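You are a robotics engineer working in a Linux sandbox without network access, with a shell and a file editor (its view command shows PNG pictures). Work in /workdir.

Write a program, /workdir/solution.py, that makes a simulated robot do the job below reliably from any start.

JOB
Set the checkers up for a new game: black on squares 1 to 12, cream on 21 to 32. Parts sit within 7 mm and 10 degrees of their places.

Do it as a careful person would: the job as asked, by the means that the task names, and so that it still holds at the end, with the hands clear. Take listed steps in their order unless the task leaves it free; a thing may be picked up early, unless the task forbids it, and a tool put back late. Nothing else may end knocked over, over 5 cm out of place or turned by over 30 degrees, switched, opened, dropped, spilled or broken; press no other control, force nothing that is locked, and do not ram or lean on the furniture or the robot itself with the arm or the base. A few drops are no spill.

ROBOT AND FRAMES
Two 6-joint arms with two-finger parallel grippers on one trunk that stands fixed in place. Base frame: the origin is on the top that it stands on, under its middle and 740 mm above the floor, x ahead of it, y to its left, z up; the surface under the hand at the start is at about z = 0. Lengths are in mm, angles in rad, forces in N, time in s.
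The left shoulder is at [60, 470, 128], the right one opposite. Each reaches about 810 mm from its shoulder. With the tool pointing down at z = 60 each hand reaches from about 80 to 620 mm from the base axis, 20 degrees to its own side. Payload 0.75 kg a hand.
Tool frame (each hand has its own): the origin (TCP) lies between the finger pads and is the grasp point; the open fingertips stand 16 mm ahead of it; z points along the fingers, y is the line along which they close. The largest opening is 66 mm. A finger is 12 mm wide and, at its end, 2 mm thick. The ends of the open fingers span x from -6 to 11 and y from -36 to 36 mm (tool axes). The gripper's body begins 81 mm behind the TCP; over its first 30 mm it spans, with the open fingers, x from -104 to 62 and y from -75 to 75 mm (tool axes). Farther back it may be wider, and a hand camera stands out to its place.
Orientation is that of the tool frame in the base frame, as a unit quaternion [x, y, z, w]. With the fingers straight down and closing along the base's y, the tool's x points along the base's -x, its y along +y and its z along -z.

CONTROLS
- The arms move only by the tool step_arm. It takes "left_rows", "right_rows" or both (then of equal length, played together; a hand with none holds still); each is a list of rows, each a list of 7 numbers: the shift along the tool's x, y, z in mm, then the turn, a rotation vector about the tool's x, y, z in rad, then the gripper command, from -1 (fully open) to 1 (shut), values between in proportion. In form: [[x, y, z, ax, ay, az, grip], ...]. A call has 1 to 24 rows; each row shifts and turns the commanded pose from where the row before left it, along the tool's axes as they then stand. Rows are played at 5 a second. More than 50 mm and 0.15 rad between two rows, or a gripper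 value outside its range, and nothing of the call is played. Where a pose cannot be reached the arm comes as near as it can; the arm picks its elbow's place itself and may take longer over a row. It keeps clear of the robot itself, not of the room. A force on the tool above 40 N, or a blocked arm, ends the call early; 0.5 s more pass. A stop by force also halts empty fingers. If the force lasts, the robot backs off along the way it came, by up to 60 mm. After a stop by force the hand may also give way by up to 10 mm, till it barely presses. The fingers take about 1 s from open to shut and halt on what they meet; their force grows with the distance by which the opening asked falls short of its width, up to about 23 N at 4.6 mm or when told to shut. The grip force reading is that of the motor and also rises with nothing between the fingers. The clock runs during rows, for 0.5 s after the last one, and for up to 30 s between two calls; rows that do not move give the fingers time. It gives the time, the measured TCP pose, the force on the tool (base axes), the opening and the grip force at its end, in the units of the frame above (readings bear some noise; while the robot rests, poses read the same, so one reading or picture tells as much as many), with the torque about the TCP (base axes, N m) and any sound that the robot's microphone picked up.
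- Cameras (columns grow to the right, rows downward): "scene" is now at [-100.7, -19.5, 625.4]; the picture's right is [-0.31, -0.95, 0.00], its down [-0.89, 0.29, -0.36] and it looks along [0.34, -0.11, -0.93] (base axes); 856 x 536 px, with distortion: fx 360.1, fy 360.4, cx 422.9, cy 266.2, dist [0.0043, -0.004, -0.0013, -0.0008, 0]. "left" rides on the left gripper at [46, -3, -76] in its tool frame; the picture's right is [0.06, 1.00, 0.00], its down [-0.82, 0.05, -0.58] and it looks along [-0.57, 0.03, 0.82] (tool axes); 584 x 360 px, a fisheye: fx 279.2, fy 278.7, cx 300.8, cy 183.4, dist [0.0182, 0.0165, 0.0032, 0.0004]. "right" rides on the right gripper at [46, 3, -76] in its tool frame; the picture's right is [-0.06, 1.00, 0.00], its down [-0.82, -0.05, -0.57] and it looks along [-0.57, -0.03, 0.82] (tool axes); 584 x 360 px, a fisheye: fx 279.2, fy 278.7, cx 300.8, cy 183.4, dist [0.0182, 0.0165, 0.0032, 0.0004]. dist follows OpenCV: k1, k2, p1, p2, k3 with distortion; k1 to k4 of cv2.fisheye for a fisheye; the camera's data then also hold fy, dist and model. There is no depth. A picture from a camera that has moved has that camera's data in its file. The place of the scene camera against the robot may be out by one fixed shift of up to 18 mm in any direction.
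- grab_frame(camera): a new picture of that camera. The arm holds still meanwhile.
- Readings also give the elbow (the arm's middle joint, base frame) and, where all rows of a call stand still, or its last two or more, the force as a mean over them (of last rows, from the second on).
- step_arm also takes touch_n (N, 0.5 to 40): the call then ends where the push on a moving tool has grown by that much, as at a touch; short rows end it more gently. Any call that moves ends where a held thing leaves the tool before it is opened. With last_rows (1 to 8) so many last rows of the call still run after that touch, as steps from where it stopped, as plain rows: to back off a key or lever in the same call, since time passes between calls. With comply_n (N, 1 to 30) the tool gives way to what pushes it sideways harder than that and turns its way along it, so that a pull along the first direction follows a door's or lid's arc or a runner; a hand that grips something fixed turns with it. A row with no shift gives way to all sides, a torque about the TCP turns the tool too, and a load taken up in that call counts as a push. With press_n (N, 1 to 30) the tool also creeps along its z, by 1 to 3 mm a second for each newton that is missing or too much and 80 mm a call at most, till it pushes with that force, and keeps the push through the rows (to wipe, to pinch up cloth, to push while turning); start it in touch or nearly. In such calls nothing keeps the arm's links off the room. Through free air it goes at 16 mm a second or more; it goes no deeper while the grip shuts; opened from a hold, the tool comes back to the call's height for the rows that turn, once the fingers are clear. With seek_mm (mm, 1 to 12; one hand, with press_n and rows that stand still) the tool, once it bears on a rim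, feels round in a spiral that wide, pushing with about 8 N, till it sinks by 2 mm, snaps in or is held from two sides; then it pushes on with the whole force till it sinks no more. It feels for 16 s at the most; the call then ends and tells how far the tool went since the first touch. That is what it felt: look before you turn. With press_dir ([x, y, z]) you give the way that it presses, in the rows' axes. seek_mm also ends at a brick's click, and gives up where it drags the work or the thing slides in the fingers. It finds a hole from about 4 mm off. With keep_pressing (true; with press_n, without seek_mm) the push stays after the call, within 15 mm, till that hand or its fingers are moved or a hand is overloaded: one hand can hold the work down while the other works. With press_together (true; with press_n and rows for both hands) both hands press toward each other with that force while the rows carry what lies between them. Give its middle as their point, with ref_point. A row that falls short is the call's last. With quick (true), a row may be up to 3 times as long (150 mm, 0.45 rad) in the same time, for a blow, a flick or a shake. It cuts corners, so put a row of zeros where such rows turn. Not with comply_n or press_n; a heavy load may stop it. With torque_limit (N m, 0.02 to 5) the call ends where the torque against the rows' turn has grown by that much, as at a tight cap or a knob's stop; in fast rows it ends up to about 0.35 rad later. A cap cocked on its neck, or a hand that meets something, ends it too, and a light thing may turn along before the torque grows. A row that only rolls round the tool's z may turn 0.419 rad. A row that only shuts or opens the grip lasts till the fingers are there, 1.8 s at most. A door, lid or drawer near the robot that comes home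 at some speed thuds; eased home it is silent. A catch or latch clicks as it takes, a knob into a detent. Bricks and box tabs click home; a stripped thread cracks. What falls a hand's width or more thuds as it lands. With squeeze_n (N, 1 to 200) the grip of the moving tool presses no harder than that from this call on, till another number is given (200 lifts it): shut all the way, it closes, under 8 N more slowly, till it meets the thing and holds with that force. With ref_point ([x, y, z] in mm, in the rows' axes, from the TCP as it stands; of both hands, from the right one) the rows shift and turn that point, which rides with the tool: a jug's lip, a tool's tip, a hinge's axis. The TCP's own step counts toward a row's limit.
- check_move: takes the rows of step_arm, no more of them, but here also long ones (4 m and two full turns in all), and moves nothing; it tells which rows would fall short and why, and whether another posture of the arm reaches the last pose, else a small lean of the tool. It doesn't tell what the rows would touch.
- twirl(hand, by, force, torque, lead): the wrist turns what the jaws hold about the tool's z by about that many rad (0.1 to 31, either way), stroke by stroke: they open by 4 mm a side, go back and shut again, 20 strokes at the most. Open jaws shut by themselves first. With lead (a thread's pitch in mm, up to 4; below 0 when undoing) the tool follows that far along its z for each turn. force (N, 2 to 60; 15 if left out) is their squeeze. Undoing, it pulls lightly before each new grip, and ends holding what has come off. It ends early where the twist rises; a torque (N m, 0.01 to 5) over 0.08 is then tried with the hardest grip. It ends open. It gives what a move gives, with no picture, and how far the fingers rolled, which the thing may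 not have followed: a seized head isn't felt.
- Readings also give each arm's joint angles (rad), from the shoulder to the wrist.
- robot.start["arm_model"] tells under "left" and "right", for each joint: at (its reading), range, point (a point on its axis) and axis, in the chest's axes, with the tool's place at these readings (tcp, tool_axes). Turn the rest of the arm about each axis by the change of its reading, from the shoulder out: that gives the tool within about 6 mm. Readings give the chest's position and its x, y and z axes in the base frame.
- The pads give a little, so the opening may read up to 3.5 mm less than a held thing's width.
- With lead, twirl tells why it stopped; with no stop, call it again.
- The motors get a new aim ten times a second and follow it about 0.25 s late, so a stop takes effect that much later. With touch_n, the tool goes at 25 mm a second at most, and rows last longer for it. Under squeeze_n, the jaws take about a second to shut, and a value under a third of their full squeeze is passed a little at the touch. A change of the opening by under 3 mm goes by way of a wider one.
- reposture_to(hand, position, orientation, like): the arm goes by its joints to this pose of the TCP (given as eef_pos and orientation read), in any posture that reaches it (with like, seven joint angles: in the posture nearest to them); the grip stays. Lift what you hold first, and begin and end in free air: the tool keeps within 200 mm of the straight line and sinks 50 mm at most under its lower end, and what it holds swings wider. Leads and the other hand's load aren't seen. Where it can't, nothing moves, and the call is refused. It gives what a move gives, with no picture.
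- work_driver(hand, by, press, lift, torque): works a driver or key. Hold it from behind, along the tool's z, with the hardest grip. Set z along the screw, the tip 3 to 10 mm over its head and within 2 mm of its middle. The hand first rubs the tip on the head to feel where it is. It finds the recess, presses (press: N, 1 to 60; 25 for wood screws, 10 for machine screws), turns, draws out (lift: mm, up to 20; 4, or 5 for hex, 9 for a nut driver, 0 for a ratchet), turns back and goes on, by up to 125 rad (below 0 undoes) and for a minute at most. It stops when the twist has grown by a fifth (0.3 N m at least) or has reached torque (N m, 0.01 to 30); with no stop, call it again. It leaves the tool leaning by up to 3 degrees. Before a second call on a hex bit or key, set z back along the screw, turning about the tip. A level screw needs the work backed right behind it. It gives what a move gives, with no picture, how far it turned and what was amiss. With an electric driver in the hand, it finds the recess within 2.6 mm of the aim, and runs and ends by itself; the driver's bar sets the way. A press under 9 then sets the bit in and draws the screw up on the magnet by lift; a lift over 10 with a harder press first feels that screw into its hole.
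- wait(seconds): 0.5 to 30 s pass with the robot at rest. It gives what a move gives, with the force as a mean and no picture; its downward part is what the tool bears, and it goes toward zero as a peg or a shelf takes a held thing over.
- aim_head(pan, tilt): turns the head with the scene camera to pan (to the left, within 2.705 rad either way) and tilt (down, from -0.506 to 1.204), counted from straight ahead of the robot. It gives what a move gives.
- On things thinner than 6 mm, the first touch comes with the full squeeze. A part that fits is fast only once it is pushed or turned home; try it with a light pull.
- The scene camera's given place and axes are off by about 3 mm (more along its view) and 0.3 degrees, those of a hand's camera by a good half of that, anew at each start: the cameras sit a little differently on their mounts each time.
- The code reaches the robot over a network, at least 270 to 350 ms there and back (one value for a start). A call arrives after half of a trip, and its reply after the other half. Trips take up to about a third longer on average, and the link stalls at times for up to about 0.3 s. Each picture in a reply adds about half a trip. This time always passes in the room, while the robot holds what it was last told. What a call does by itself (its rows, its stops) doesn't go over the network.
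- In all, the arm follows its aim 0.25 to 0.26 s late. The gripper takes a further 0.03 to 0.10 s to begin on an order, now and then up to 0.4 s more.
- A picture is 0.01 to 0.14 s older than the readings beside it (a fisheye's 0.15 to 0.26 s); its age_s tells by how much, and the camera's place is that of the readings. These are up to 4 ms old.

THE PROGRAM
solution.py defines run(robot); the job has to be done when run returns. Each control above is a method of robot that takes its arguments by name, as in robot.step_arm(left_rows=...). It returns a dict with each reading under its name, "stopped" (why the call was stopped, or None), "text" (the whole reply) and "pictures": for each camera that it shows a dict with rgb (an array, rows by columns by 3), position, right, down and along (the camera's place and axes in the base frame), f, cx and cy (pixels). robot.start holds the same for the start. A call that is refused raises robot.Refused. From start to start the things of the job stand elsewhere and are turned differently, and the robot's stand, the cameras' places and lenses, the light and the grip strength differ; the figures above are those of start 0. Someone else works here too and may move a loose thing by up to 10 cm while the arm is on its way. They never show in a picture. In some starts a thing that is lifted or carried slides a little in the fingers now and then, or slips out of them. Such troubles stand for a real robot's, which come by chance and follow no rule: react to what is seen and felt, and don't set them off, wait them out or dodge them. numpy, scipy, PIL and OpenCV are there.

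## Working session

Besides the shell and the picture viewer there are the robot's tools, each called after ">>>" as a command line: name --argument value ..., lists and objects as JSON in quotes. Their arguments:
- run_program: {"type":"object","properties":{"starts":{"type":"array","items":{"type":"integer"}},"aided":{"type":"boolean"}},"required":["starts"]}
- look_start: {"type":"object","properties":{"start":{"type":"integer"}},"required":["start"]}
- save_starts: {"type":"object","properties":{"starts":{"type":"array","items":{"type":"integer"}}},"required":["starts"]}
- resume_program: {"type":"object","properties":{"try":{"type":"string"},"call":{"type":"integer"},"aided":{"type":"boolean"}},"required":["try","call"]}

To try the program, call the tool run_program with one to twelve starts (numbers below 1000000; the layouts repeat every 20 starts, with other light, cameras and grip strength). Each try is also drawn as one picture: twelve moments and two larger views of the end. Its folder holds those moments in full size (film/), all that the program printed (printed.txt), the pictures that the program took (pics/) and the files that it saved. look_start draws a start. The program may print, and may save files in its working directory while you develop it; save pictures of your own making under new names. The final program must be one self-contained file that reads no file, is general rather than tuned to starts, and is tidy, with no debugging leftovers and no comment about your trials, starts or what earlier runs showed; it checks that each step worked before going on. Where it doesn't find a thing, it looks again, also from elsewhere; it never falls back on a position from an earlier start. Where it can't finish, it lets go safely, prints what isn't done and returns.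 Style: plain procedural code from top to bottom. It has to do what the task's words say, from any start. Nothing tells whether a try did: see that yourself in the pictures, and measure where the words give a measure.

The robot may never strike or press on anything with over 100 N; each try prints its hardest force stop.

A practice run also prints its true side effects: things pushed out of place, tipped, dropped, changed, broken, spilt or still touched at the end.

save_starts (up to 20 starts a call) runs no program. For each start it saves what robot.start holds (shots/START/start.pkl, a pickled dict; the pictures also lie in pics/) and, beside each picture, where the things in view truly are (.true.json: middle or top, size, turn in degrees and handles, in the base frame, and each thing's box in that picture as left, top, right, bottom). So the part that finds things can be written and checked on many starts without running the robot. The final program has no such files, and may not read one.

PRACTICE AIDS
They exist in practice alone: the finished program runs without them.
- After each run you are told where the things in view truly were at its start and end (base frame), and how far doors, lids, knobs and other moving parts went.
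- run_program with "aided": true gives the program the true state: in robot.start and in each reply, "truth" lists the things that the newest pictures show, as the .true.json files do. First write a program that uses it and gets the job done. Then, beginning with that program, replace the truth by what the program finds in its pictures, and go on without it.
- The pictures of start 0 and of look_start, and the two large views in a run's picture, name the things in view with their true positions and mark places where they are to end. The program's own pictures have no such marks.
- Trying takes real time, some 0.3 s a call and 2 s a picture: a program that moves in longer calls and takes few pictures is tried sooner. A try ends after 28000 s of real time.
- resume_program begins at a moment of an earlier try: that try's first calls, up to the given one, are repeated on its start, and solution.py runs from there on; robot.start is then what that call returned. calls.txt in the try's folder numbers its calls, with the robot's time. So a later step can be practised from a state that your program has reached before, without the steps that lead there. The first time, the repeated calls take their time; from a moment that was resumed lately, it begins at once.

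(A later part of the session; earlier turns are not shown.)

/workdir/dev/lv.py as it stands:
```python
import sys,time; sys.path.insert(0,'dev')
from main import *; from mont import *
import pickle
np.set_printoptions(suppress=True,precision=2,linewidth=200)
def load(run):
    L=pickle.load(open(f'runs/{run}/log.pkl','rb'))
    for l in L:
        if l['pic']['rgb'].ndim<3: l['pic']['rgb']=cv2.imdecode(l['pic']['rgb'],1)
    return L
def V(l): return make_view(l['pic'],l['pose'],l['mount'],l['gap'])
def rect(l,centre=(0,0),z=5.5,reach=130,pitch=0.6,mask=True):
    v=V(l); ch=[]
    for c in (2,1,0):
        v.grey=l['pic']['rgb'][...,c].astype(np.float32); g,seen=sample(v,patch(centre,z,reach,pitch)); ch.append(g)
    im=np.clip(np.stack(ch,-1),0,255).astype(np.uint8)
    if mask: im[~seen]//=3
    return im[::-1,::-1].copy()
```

>>> run_program --starts '[240,241,242,243,244,245,246,247,248,249]'

```text
start 240: the program ran to its end; ended at 498 s after 384 calls; force stops 0; side effects: none; picture: runs/050_start240/film.png
truly, at the start (base frame, mm): checker middle [351.0, -262.0, 21.0], turned 4.0 degrees; checker middle [351.0, -206.0, 21.0], turned -68.0 degrees; checker middle [351.0, -151.0, 21.0], turned -33.0 degrees; checker middle [351.0, -95.0, 21.0], turned -170.0 degrees; checker middle [323.0, -179.0, 21.0], turned -28.0 degrees; checker middle [323.0, -123.0, 21.0], turned 18.0 degrees; checker middle [324.0, -68.0, 21.0], turned 91.0 degrees; checker middle [156.0, -234.0, 21.0], turned 104.0 degrees; checker middle [157.0, -179.0, 21.0], turned -132.0 degrees; checker middle [158.0, -123.0, 21.0], turned -86.0 degrees; checker middle [158.0, -68.0, 21.0], turned -5.0 degrees; checker middle [184.0, -262.0, 21.0], turned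 -61.0 degrees; checker middle [184.0, -151.0, 21.0], turned -107.0 degrees; checker middle [212.0, -179.0, 21.0], turned -17.0 degrees; checker middle [214.0, -68.0, 21.0], turned -79.0 degrees; checker middle [270.0, -234.0, 21.0], turned -128.0 degrees
truly, at the end (base frame, mm): checker middle [349.0, -263.0, 21.0], turned 4.0 degrees; checker middle [349.0, -208.0, 21.0], turned -68.0 degrees; checker middle [350.0, -152.0, 21.0], turned -33.0 degrees; checker middle [350.0, -97.0, 21.0], turned -170.0 degrees; checker middle [322.0, -180.0, 21.0], turned -28.0 degrees; checker middle [322.0, -125.0, 21.0], turned 18.0 degrees; checker middle [323.0, -69.0, 21.0], turned 91.0 degrees; checker middle [155.0, -235.0, 21.0], turned 104.0 degrees; checker middle [156.0, -179.0, 21.0], turned -132.0 degrees; checker middle [157.0, -124.0, 21.0], turned -86.0 degrees; checker middle [157.0, -69.0, 21.0], turned -6.0 degrees; checker middle [182.0, -262.0, 21.0], turned -62.0 degrees; checker middle [182.0, -152.0, 21.0], turned -107.0 degrees; checker middle [211.0, -180.0, 21.0], turned -17.0 degrees; checker middle [213.0, -69.0, 21.0], turned -79.0 degrees; checker middle [295.0, -263.0, 21.0], turned -37.0 degrees
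The checkers are set up.

start 241: the program ran to its end; ended at 518 s after 378 calls; force stops 0; side effects: none; picture: runs/050_start241/film.png
truly, at the start (base frame, mm): checker middle [351.0, -262.0, 21.0], turned 4.0 degrees; checker middle [351.0, -206.0, 21.0], turned -68.0 degrees; checker middle [351.0, -151.0, 21.0], turned -33.0 degrees; checker middle [351.0, -95.0, 21.0], turned -170.0 degrees; checker middle [323.0, -179.0, 21.0], turned -28.0 degrees; checker middle [323.0, -123.0, 21.0], turned 18.0 degrees; checker middle [324.0, -68.0, 21.0], turned 91.0 degrees; checker middle [156.0, -234.0, 21.0], turned 104.0 degrees; checker middle [157.0, -179.0, 21.0], turned -132.0 degrees; checker middle [158.0, -123.0, 21.0], turned -86.0 degrees; checker middle [158.0, -68.0, 21.0], turned -5.0 degrees; checker middle [184.0, -262.0, 21.0], turned -61.0 degrees; checker middle [184.0, -151.0, 21.0], turned -107.0 degrees; checker middle [212.0, -179.0, 21.0], turned -17.0 degrees; checker middle [214.0, -68.0, 21.0], turned -79.0 degrees; checker middle [270.0, -234.0, 21.0], turned -128.0 degrees
truly, at the end (base frame, mm): checker middle [350.0, -279.0, 21.0], turned 5.0 degrees; checker middle [349.0, -224.0, 21.0], turned -67.0 degrees; checker middle [349.0, -168.0, 21.0], turned -32.0 degrees; checker middle [348.0, -113.0, 21.0], turned -169.0 degrees; checker middle [321.0, -196.0, 21.0], turned -27.0 degrees; checker middle [321.0, -141.0, 21.0], turned 18.0 degrees; checker middle [320.0, -85.0, 21.0], turned 92.0 degrees; checker middle [155.0, -253.0, 21.0], turned 104.0 degrees; checker middle [155.0, -198.0, 21.0], turned -131.0 degrees; checker middle [155.0, -143.0, 21.0], turned -85.0 degrees; checker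 middle [154.0, -87.0, 21.0], turned -5.0 degrees; checker middle [182.0, -281.0, 21.0], turned -61.0 degrees; checker middle [181.0, -170.0, 21.0], turned -106.0 degrees; checker middle [210.0, -197.0, 21.0], turned -16.0 degrees; checker middle [211.0, -87.0, 21.0], turned -78.0 degrees; checker middle [294.0, -279.0, 21.0], turned -33.0 degrees
The checkers are set up.

start 242: the program ran to its end; ended at 464 s after 374 calls; force stops 0; side effects: none; picture: runs/050_start242/film.png
truly, at the start (base frame, mm): checker middle [401.0, -262.0, 21.0], turned 4.0 degrees; checker middle [401.0, -206.0, 21.0], turned -68.0 degrees; checker middle [401.0, -151.0, 21.0], turned -33.0 degrees; checker middle [401.0, -96.0, 21.0], turned -170.0 degrees; checker middle [373.0, -179.0, 21.0], turned -28.0 degrees; checker middle [373.0, -123.0, 21.0], turned 18.0 degrees; checker middle [374.0, -68.0, 21.0], turned 91.0 degrees; checker middle [206.0, -234.0, 21.0], turned 104.0 degrees; checker middle [207.0, -179.0, 21.0], turned -132.0 degrees; checker middle [208.0, -123.0, 21.0], turned -86.0 degrees; checker middle [208.0, -68.0, 21.0], turned -5.0 degrees; checker middle [234.0, -262.0, 21.0], turned -61.0 degrees; checker middle [234.0, -151.0, 21.0], turned -107.0 degrees; checker middle [262.0, -179.0, 21.0], turned -17.0 degrees; checker middle [264.0, -68.0, 21.0], turned -79.0 degrees; checker middle [320.0, -234.0, 21.0], turned -128.0 degrees
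truly, at the end (base frame, mm): checker middle [405.0, -258.0, 21.0], turned 5.0 degrees; checker middle [404.0, -203.0, 21.0], turned -67.0 degrees; checker middle [404.0, -147.0, 21.0], turned -32.0 degrees; checker middle [403.0, -92.0, 21.0], turned -169.0 degrees; checker middle [376.0, -176.0, 21.0], turned -27.0 degrees; checker middle [376.0, -120.0, 21.0], turned 19.0 degrees; checker middle [375.0, -65.0, 21.0], turned 92.0 degrees; checker middle [210.0, -233.0, 21.0], turned 105.0 degrees; checker middle [211.0, -178.0, 21.0], turned -131.0 degrees; checker middle [210.0, -122.0, 21.0], turned -85.0 degrees; checker middle [209.0, -67.0, 21.0], turned -5.0 degrees; checker middle [238.0, -261.0, 21.0], turned -61.0 degrees; checker middle [236.0, -150.0, 21.0], turned -106.0 degrees; checker middle [265.0, -177.0, 21.0], turned -16.0 degrees; checker middle [265.0, -66.0, 21.0], turned -78.0 degrees; checker middle [349.0, -260.0, 21.0], turned -37.0 degrees
The checkers are set up.

start 243: the program ran to its end; ended at 506 s after 379 calls; force stops 0; side effects: none; picture: runs/050_start243/film.png
truly, at the start (base frame, mm): checker middle [351.0, -262.0, 21.0], turned 4.0 degrees; checker middle [351.0, -206.0, 21.0], turned -68.0 degrees; checker middle [352.0, -151.0, 21.0], turned -33.0 degrees; checker middle [351.0, -95.0, 21.0], turned -170.0 degrees; checker middle [323.0, -178.0, 21.0], turned -28.0 degrees; checker middle [323.0, -123.0, 21.0], turned 18.0 degrees; checker middle [324.0, -68.0, 21.0], turned 91.0 degrees; checker middle [156.0, -234.0, 21.0], turned 104.0 degrees; checker middle [157.0, -178.0, 21.0], turned -132.0 degrees; checker middle [158.0, -123.0, 21.0], turned -86.0 degrees; checker middle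 [158.0, -68.0, 21.0], turned -5.0 degrees; checker middle [184.0, -262.0, 21.0], turned -61.0 degrees; checker middle [184.0, -151.0, 21.0], turned -107.0 degrees; checker middle [212.0, -178.0, 21.0], turned -17.0 degrees; checker middle [214.0, -68.0, 21.0], turned -79.0 degrees; checker middle [270.0, -234.0, 21.0], turned -128.0 degrees
truly, at the end (base frame, mm): checker middle [349.0, -269.0, 21.0], turned 6.0 degrees; checker middle [347.0, -214.0, 21.0], turned -66.0 degrees; checker middle [346.0, -158.0, 21.0], turned -31.0 degrees; checker middle [344.0, -103.0, 21.0], turned -169.0 degrees; checker middle [319.0, -187.0, 21.0], turned -26.0 degrees; checker middle [317.0, -131.0, 21.0], turned 19.0 degrees; checker middle [316.0, -76.0, 21.0], turned 93.0 degrees; checker middle [153.0, -247.0, 21.0], turned 105.0 degrees; checker middle [153.0, -191.0, 21.0], turned -130.0 degrees; checker middle [152.0, -136.0, 21.0], turned -84.0 degrees; checker middle [150.0, -80.0, 21.0], turned -4.0 degrees; checker middle [181.0, -274.0, 21.0], turned -60.0 degrees; checker middle [179.0, -163.0, 21.0], turned -105.0 degrees; checker middle [208.0, -190.0, 21.0], turned -15.0 degrees; checker middle [206.0, -79.0, 21.0], turned -78.0 degrees; checker middle [292.0, -270.0, 21.0], turned -32.0 degrees
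The checkers are set up.

start 244: the program ran to its end; ended at 604 s after 455 calls; force stops 0; side effects: none; picture: runs/050_start244/film.png
truly, at the start (base frame, mm): checker middle [351.0, -262.0, 21.0], turned 4.0 degrees; checker middle [351.0, -206.0, 21.0], turned -68.0 degrees; checker middle [352.0, -151.0, 21.0], turned -33.0 degrees; checker middle [351.0, -95.0, 21.0], turned -170.0 degrees; checker middle [323.0, -178.0, 21.0], turned -28.0 degrees; checker middle [323.0, -123.0, 21.0], turned 18.0 degrees; checker middle [324.0, -68.0, 21.0], turned 91.0 degrees; checker middle [156.0, -234.0, 21.0], turned 104.0 degrees; checker middle [157.0, -178.0, 21.0], turned -132.0 degrees; checker middle [158.0, -123.0, 21.0], turned -86.0 degrees; checker middle [158.0, -68.0, 21.0], turned -5.0 degrees; checker middle [184.0, -262.0, 21.0], turned -61.0 degrees; checker middle [184.0, -151.0, 21.0], turned -107.0 degrees; checker middle [212.0, -178.0, 21.0], turned -17.0 degrees; checker middle [214.0, -68.0, 21.0], turned -79.0 degrees; checker middle [270.0, -234.0, 21.0], turned -128.0 degrees
truly, at the end (base frame, mm): checker middle [348.0, -267.0, 21.0], turned 4.0 degrees; checker middle [349.0, -212.0, 21.0], turned -68.0 degrees; checker middle [350.0, -157.0, 21.0], turned -33.0 degrees; checker middle [351.0, -101.0, 21.0], turned -171.0 degrees; checker middle [322.0, -184.0, 21.0], turned -28.0 degrees; checker middle [322.0, -129.0, 21.0], turned 17.0 degrees; checker middle [323.0, -73.0, 21.0], turned 91.0 degrees; checker middle [154.0, -237.0, 21.0], turned 103.0 degrees; checker middle [156.0, -182.0, 21.0], turned -132.0 degrees; checker middle [157.0, -127.0, 21.0], turned -86.0 degrees; checker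 middle [157.0, -71.0, 21.0], turned -6.0 degrees; checker middle [181.0, -265.0, 21.0], turned -62.0 degrees; checker middle [182.0, -155.0, 21.0], turned -107.0 degrees; checker middle [211.0, -183.0, 21.0], turned -17.0 degrees; checker middle [214.0, -72.0, 21.0], turned -80.0 degrees; checker middle [293.0, -270.0, 21.0], turned -38.0 degrees
The checkers are set up.

start 245: the program ran to its end; ended at 571 s after 440 calls; force stops 0; side effects: none; picture: runs/050_start245/film.png
truly, at the start (base frame, mm): checker middle [351.0, -262.0, 21.0], turned 4.0 degrees; checker middle [351.0, -206.0, 21.0], turned -68.0 degrees; checker middle [351.0, -151.0, 21.0], turned -33.0 degrees; checker middle [351.0, -95.0, 21.0], turned -170.0 degrees; checker middle [323.0, -179.0, 21.0], turned -28.0 degrees; checker middle [323.0, -123.0, 21.0], turned 18.0 degrees; checker middle [324.0, -68.0, 21.0], turned 91.0 degrees; checker middle [156.0, -234.0, 21.0], turned 104.0 degrees; checker middle [157.0, -179.0, 21.0], turned -132.0 degrees; checker middle [158.0, -123.0, 21.0], turned -86.0 degrees; checker middle [158.0, -68.0, 21.0], turned -5.0 degrees; checker middle [184.0, -262.0, 21.0], turned -61.0 degrees; checker middle [184.0, -151.0, 21.0], turned -107.0 degrees; checker middle [212.0, -179.0, 21.0], turned -17.0 degrees; checker middle [214.0, -68.0, 21.0], turned -79.0 degrees; checker middle [270.0, -234.0, 21.0], turned -128.0 degrees
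truly, at the end (base frame, mm): checker middle [353.0, -263.0, 21.0], turned 4.0 degrees; checker middle [352.0, -208.0, 21.0], turned -68.0 degrees; checker middle [353.0, -152.0, 21.0], turned -33.0 degrees; checker middle [353.0, -97.0, 21.0], turned -170.0 degrees; checker middle [325.0, -180.0, 21.0], turned -28.0 degrees; checker middle [325.0, -125.0, 21.0], turned 18.0 degrees; checker middle [325.0, -69.0, 21.0], turned 91.0 degrees; checker middle [158.0, -235.0, 21.0], turned 104.0 degrees; checker middle [159.0, -180.0, 21.0], turned -132.0 degrees; checker middle [160.0, -125.0, 21.0], turned -86.0 degrees; checker middle [159.0, -69.0, 21.0], turned -5.0 degrees; checker middle [185.0, -263.0, 21.0], turned -61.0 degrees; checker middle [185.0, -152.0, 21.0], turned -107.0 degrees; checker middle [214.0, -180.0, 21.0], turned -17.0 degrees; checker middle [216.0, -69.0, 21.0], turned -79.0 degrees; checker middle [297.0, -262.0, 21.0], turned -38.0 degrees
The checkers are set up.

start 246: the program ran to its end; ended at 488 s after 378 calls; force stops 0; side effects: none; picture: runs/050_start246/film.png
truly, at the start (base frame, mm): checker middle [351.0, -262.0, 21.0], turned 4.0 degrees; checker middle [351.0, -206.0, 21.0], turned -68.0 degrees; checker middle [351.0, -151.0, 21.0], turned -33.0 degrees; checker middle [351.0, -95.0, 21.0], turned -170.0 degrees; checker middle [323.0, -179.0, 21.0], turned -28.0 degrees; checker middle [323.0, -123.0, 21.0], turned 18.0 degrees; checker middle [324.0, -68.0, 21.0], turned 91.0 degrees; checker middle [156.0, -234.0, 21.0], turned 104.0 degrees; checker middle [157.0, -179.0, 21.0], turned -132.0 degrees; checker middle [158.0, -123.0, 21.0], turned -86.0 degrees; checker middle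 [158.0, -68.0, 21.0], turned -5.0 degrees; checker middle [184.0, -262.0, 21.0], turned -61.0 degrees; checker middle [184.0, -151.0, 21.0], turned -107.0 degrees; checker middle [212.0, -179.0, 21.0], turned -17.0 degrees; checker middle [214.0, -68.0, 21.0], turned -79.0 degrees; checker middle [270.0, -234.0, 21.0], turned -128.0 degrees
truly, at the end (base frame, mm): checker middle [350.0, -273.0, 21.0], turned 4.0 degrees; checker middle [350.0, -217.0, 21.0], turned -68.0 degrees; checker middle [352.0, -162.0, 21.0], turned -33.0 degrees; checker middle [352.0, -107.0, 21.0], turned -171.0 degrees; checker middle [323.0, -189.0, 21.0], turned -28.0 degrees; checker middle [323.0, -134.0, 21.0], turned 17.0 degrees; checker middle [324.0, -79.0, 21.0], turned 91.0 degrees; checker middle [156.0, -243.0, 21.0], turned 103.0 degrees; checker middle [157.0, -188.0, 21.0], turned -132.0 degrees; checker middle [158.0, -133.0, 21.0], turned -86.0 degrees; checker middle [158.0, -77.0, 21.0], turned -6.0 degrees; checker middle [183.0, -271.0, 21.0], turned -62.0 degrees; checker middle [184.0, -161.0, 21.0], turned -107.0 degrees; checker middle [212.0, -189.0, 21.0], turned -17.0 degrees; checker middle [215.0, -78.0, 21.0], turned -79.0 degrees; checker middle [294.0, -273.0, 21.0], turned -38.0 degrees
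The checkers are set up.

start 247: the program ran to its end; ended at 641 s after 493 calls; force stops 0; side effects: none; picture: runs/050_start247/film.png
truly, at the start (base frame, mm): checker middle [351.0, -312.0, 21.0], turned 4.0 degrees; checker middle [351.0, -256.0, 21.0], turned -68.0 degrees; checker middle [352.0, -201.0, 21.0], turned -33.0 degrees; checker middle [351.0, -145.0, 21.0], turned -170.0 degrees; checker middle [323.0, -228.0, 21.0], turned -28.0 degrees; checker middle [323.0, -173.0, 21.0], turned 18.0 degrees; checker middle [324.0, -118.0, 21.0], turned 91.0 degrees; checker middle [156.0, -284.0, 21.0], turned 104.0 degrees; checker middle [157.0, -228.0, 21.0], turned -132.0 degrees; checker middle [158.0, -173.0, 21.0], turned -86.0 degrees; checker middle [158.0, -118.0, 21.0], turned -5.0 degrees; checker middle [184.0, -312.0, 21.0], turned -61.0 degrees; checker middle [184.0, -201.0, 21.0], turned -107.0 degrees; checker middle [212.0, -228.0, 21.0], turned -17.0 degrees; checker middle [214.0, -118.0, 21.0], turned -79.0 degrees; checker middle [270.0, -284.0, 21.0], turned -128.0 degrees
truly, at the end (base frame, mm): checker middle [346.0, -298.0, 21.0], turned 3.0 degrees; checker middle [347.0, -242.0, 21.0], turned -69.0 degrees; checker middle [349.0, -187.0, 21.0], turned -34.0 degrees; checker middle [350.0, -131.0, 21.0], turned -171.0 degrees; checker middle [321.0, -214.0, 21.0], turned -29.0 degrees; checker middle [322.0, -158.0, 21.0], turned 16.0 degrees; checker middle [324.0, -103.0, 21.0], turned 90.0 degrees; checker middle [152.0, -265.0, 21.0], turned 102.0 degrees; checker middle [155.0, -210.0, 21.0], turned -133.0 degrees; checker middle [157.0, -154.0, 21.0], turned -87.0 degrees; checker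 middle [158.0, -99.0, 21.0], turned -7.0 degrees; checker middle [179.0, -293.0, 21.0], turned -63.0 degrees; checker middle [182.0, -183.0, 21.0], turned -108.0 degrees; checker middle [210.0, -211.0, 21.0], turned -18.0 degrees; checker middle [214.0, -100.0, 21.0], turned -80.0 degrees; checker middle [320.0, -271.0, 21.0], turned -78.0 degrees
The checkers are set up.

start 248: the program ran to its end; ended at 561 s after 436 calls; force stops 0; side effects: none; picture: runs/050_start248/film.png
truly, at the start (base frame, mm): checker middle [351.0, -262.0, 21.0], turned 4.0 degrees; checker middle [351.0, -206.0, 21.0], turned -68.0 degrees; checker middle [351.0, -151.0, 21.0], turned -33.0 degrees; checker middle [351.0, -95.0, 21.0], turned -170.0 degrees; checker middle [323.0, -179.0, 21.0], turned -28.0 degrees; checker middle [323.0, -123.0, 21.0], turned 18.0 degrees; checker middle [324.0, -68.0, 21.0], turned 91.0 degrees; checker middle [156.0, -234.0, 21.0], turned 104.0 degrees; checker middle [157.0, -179.0, 21.0], turned -132.0 degrees; checker middle [158.0, -123.0, 21.0], turned -86.0 degrees; checker middle [158.0, -68.0, 21.0], turned -5.0 degrees; checker middle [184.0, -262.0, 21.0], turned -61.0 degrees; checker middle [184.0, -151.0, 21.0], turned -107.0 degrees; checker middle [212.0, -179.0, 21.0], turned -17.0 degrees; checker middle [214.0, -68.0, 21.0], turned -79.0 degrees; checker middle [270.0, -234.0, 21.0], turned -128.0 degrees
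truly, at the end (base frame, mm): checker middle [354.0, -269.0, 21.0], turned 4.0 degrees; checker middle [354.0, -214.0, 21.0], turned -68.0 degrees; checker middle [355.0, -159.0, 21.0], turned -33.0 degrees; checker middle [354.0, -103.0, 21.0], turned -170.0 degrees; checker middle [326.0, -186.0, 21.0], turned -28.0 degrees; checker middle [326.0, -131.0, 21.0], turned 18.0 degrees; checker middle [327.0, -75.0, 21.0], turned 91.0 degrees; checker middle [159.0, -241.0, 21.0], turned 104.0 degrees; checker middle [160.0, -186.0, 21.0], turned -132.0 degrees; checker middle [161.0, -130.0, 21.0], turned -86.0 degrees; checker middle [161.0, -75.0, 21.0], turned -6.0 degrees; checker middle [186.0, -269.0, 21.0], turned -62.0 degrees; checker middle [187.0, -158.0, 21.0], turned -107.0 degrees; checker middle [215.0, -186.0, 21.0], turned -17.0 degrees; checker middle [217.0, -75.0, 21.0], turned -79.0 degrees; checker middle [298.0, -270.0, 21.0], turned -37.0 degrees
The checkers are set up.

start 249: the program ran to its end; ended at 505 s after 384 calls; force stops 0; side effects: none; picture: runs/050_start249/film.png
truly, at the start (base frame, mm): checker middle [351.0, -262.0, 21.0], turned 4.0 degrees; checker middle [351.0, -206.0, 21.0], turned -68.0 degrees; checker middle [352.0, -151.0, 21.0], turned -33.0 degrees; checker middle [351.0, -95.0, 21.0], turned -170.0 degrees; checker middle [323.0, -178.0, 21.0], turned -28.0 degrees; checker middle [323.0, -123.0, 21.0], turned 18.0 degrees; checker middle [324.0, -68.0, 21.0], turned 91.0 degrees; checker middle [156.0, -234.0, 21.0], turned 104.0 degrees; checker middle [157.0, -178.0, 21.0], turned -132.0 degrees; checker middle [158.0, -123.0, 21.0], turned -86.0 degrees; checker middle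 [158.0, -68.0, 21.0], turned -5.0 degrees; checker middle [184.0, -262.0, 21.0], turned -61.0 degrees; checker middle [184.0, -151.0, 21.0], turned -107.0 degrees; checker middle [212.0, -178.0, 21.0], turned -17.0 degrees; checker middle [214.0, -68.0, 21.0], turned -79.0 degrees; checker middle [270.0, -234.0, 21.0], turned -128.0 degrees
truly, at the end (base frame, mm): checker middle [354.0, -243.0, 21.0], turned 5.0 degrees; checker middle [353.0, -187.0, 21.0], turned -67.0 degrees; checker middle [353.0, -132.0, 21.0], turned -32.0 degrees; checker middle [352.0, -77.0, 21.0], turned -169.0 degrees; checker middle [325.0, -160.0, 21.0], turned -27.0 degrees; checker middle [324.0, -105.0, 21.0], turned 19.0 degrees; checker middle [324.0, -49.0, 21.0], turned 92.0 degrees; checker middle [159.0, -218.0, 21.0], turned 105.0 degrees; checker middle [160.0, -163.0, 21.0], turned -131.0 degrees; checker middle [159.0, -108.0, 21.0], turned -85.0 degrees; checker middle [158.0, -52.0, 21.0], turned -4.0 degrees; checker middle [187.0, -246.0, 21.0], turned -60.0 degrees; checker middle [185.0, -135.0, 21.0], turned -106.0 degrees; checker middle [214.0, -162.0, 21.0], turned -16.0 degrees; checker middle [214.0, -51.0, 21.0], turned -78.0 degrees; checker middle [298.0, -244.0, 21.0], turned -36.0 degrees
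The checkers are set up.
```

```bash
cd /workdir && ls && cmp solution.py dev/main.py && echo same && python dev/verify.py 050
```

```text
__pycache__
dev
pics
runs
shots
solution.py
start0
same
050_start240 views 8 men 24 wrong [] max from print 3.4, from lattice 3.4 min face 0.28 board moved 1 mm -0.2 deg surveys 3
050_start241 views 8 men 24 wrong [] max from print 3.8, from lattice 3.2 min face 0.23 board moved 19 mm 0.6 deg surveys 3
050_start242 views 8 men 24 wrong [] max from print 3.4, from lattice 4.0 min face 0.24 board moved 4 mm 0.8 deg surveys 3
050_start243 views 8 men 24 wrong [] max from print 4.0, from lattice 1.9 min face 0.31 board moved 11 mm 1.5 deg surveys 3
050_start244 views 8 men 24 wrong [] max from print 3.4, from lattice 4.1 min face 0.29 board moved 5 mm -0.6 deg surveys 5
050_start245 views 8 men 24 wrong [] max from print 4.5, from lattice 2.7 min face 0.25 board moved 2 mm -0.0 deg surveys 3
050_start246 views 8 men 24 wrong [] max from print 3.6, from lattice 3.3 min face 0.24 board moved 11 mm -0.4 deg surveys 3
050_start247 views 8 men 24 wrong [] max from print 3.7, from lattice 2.7 min face 0.28 board moved 16 mm -1.3 deg surveys 5
050_start248 views 8 men 24 wrong [] max from print 3.4, from lattice 2.7 min face 0.26 board moved 8 mm -0.2 deg surveys 4
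050_start249 views 8 men 24 wrong [] max from print 3.4, from lattice 2.7 min face 0.27 board moved 17 mm 1.0 deg surveys 3
```

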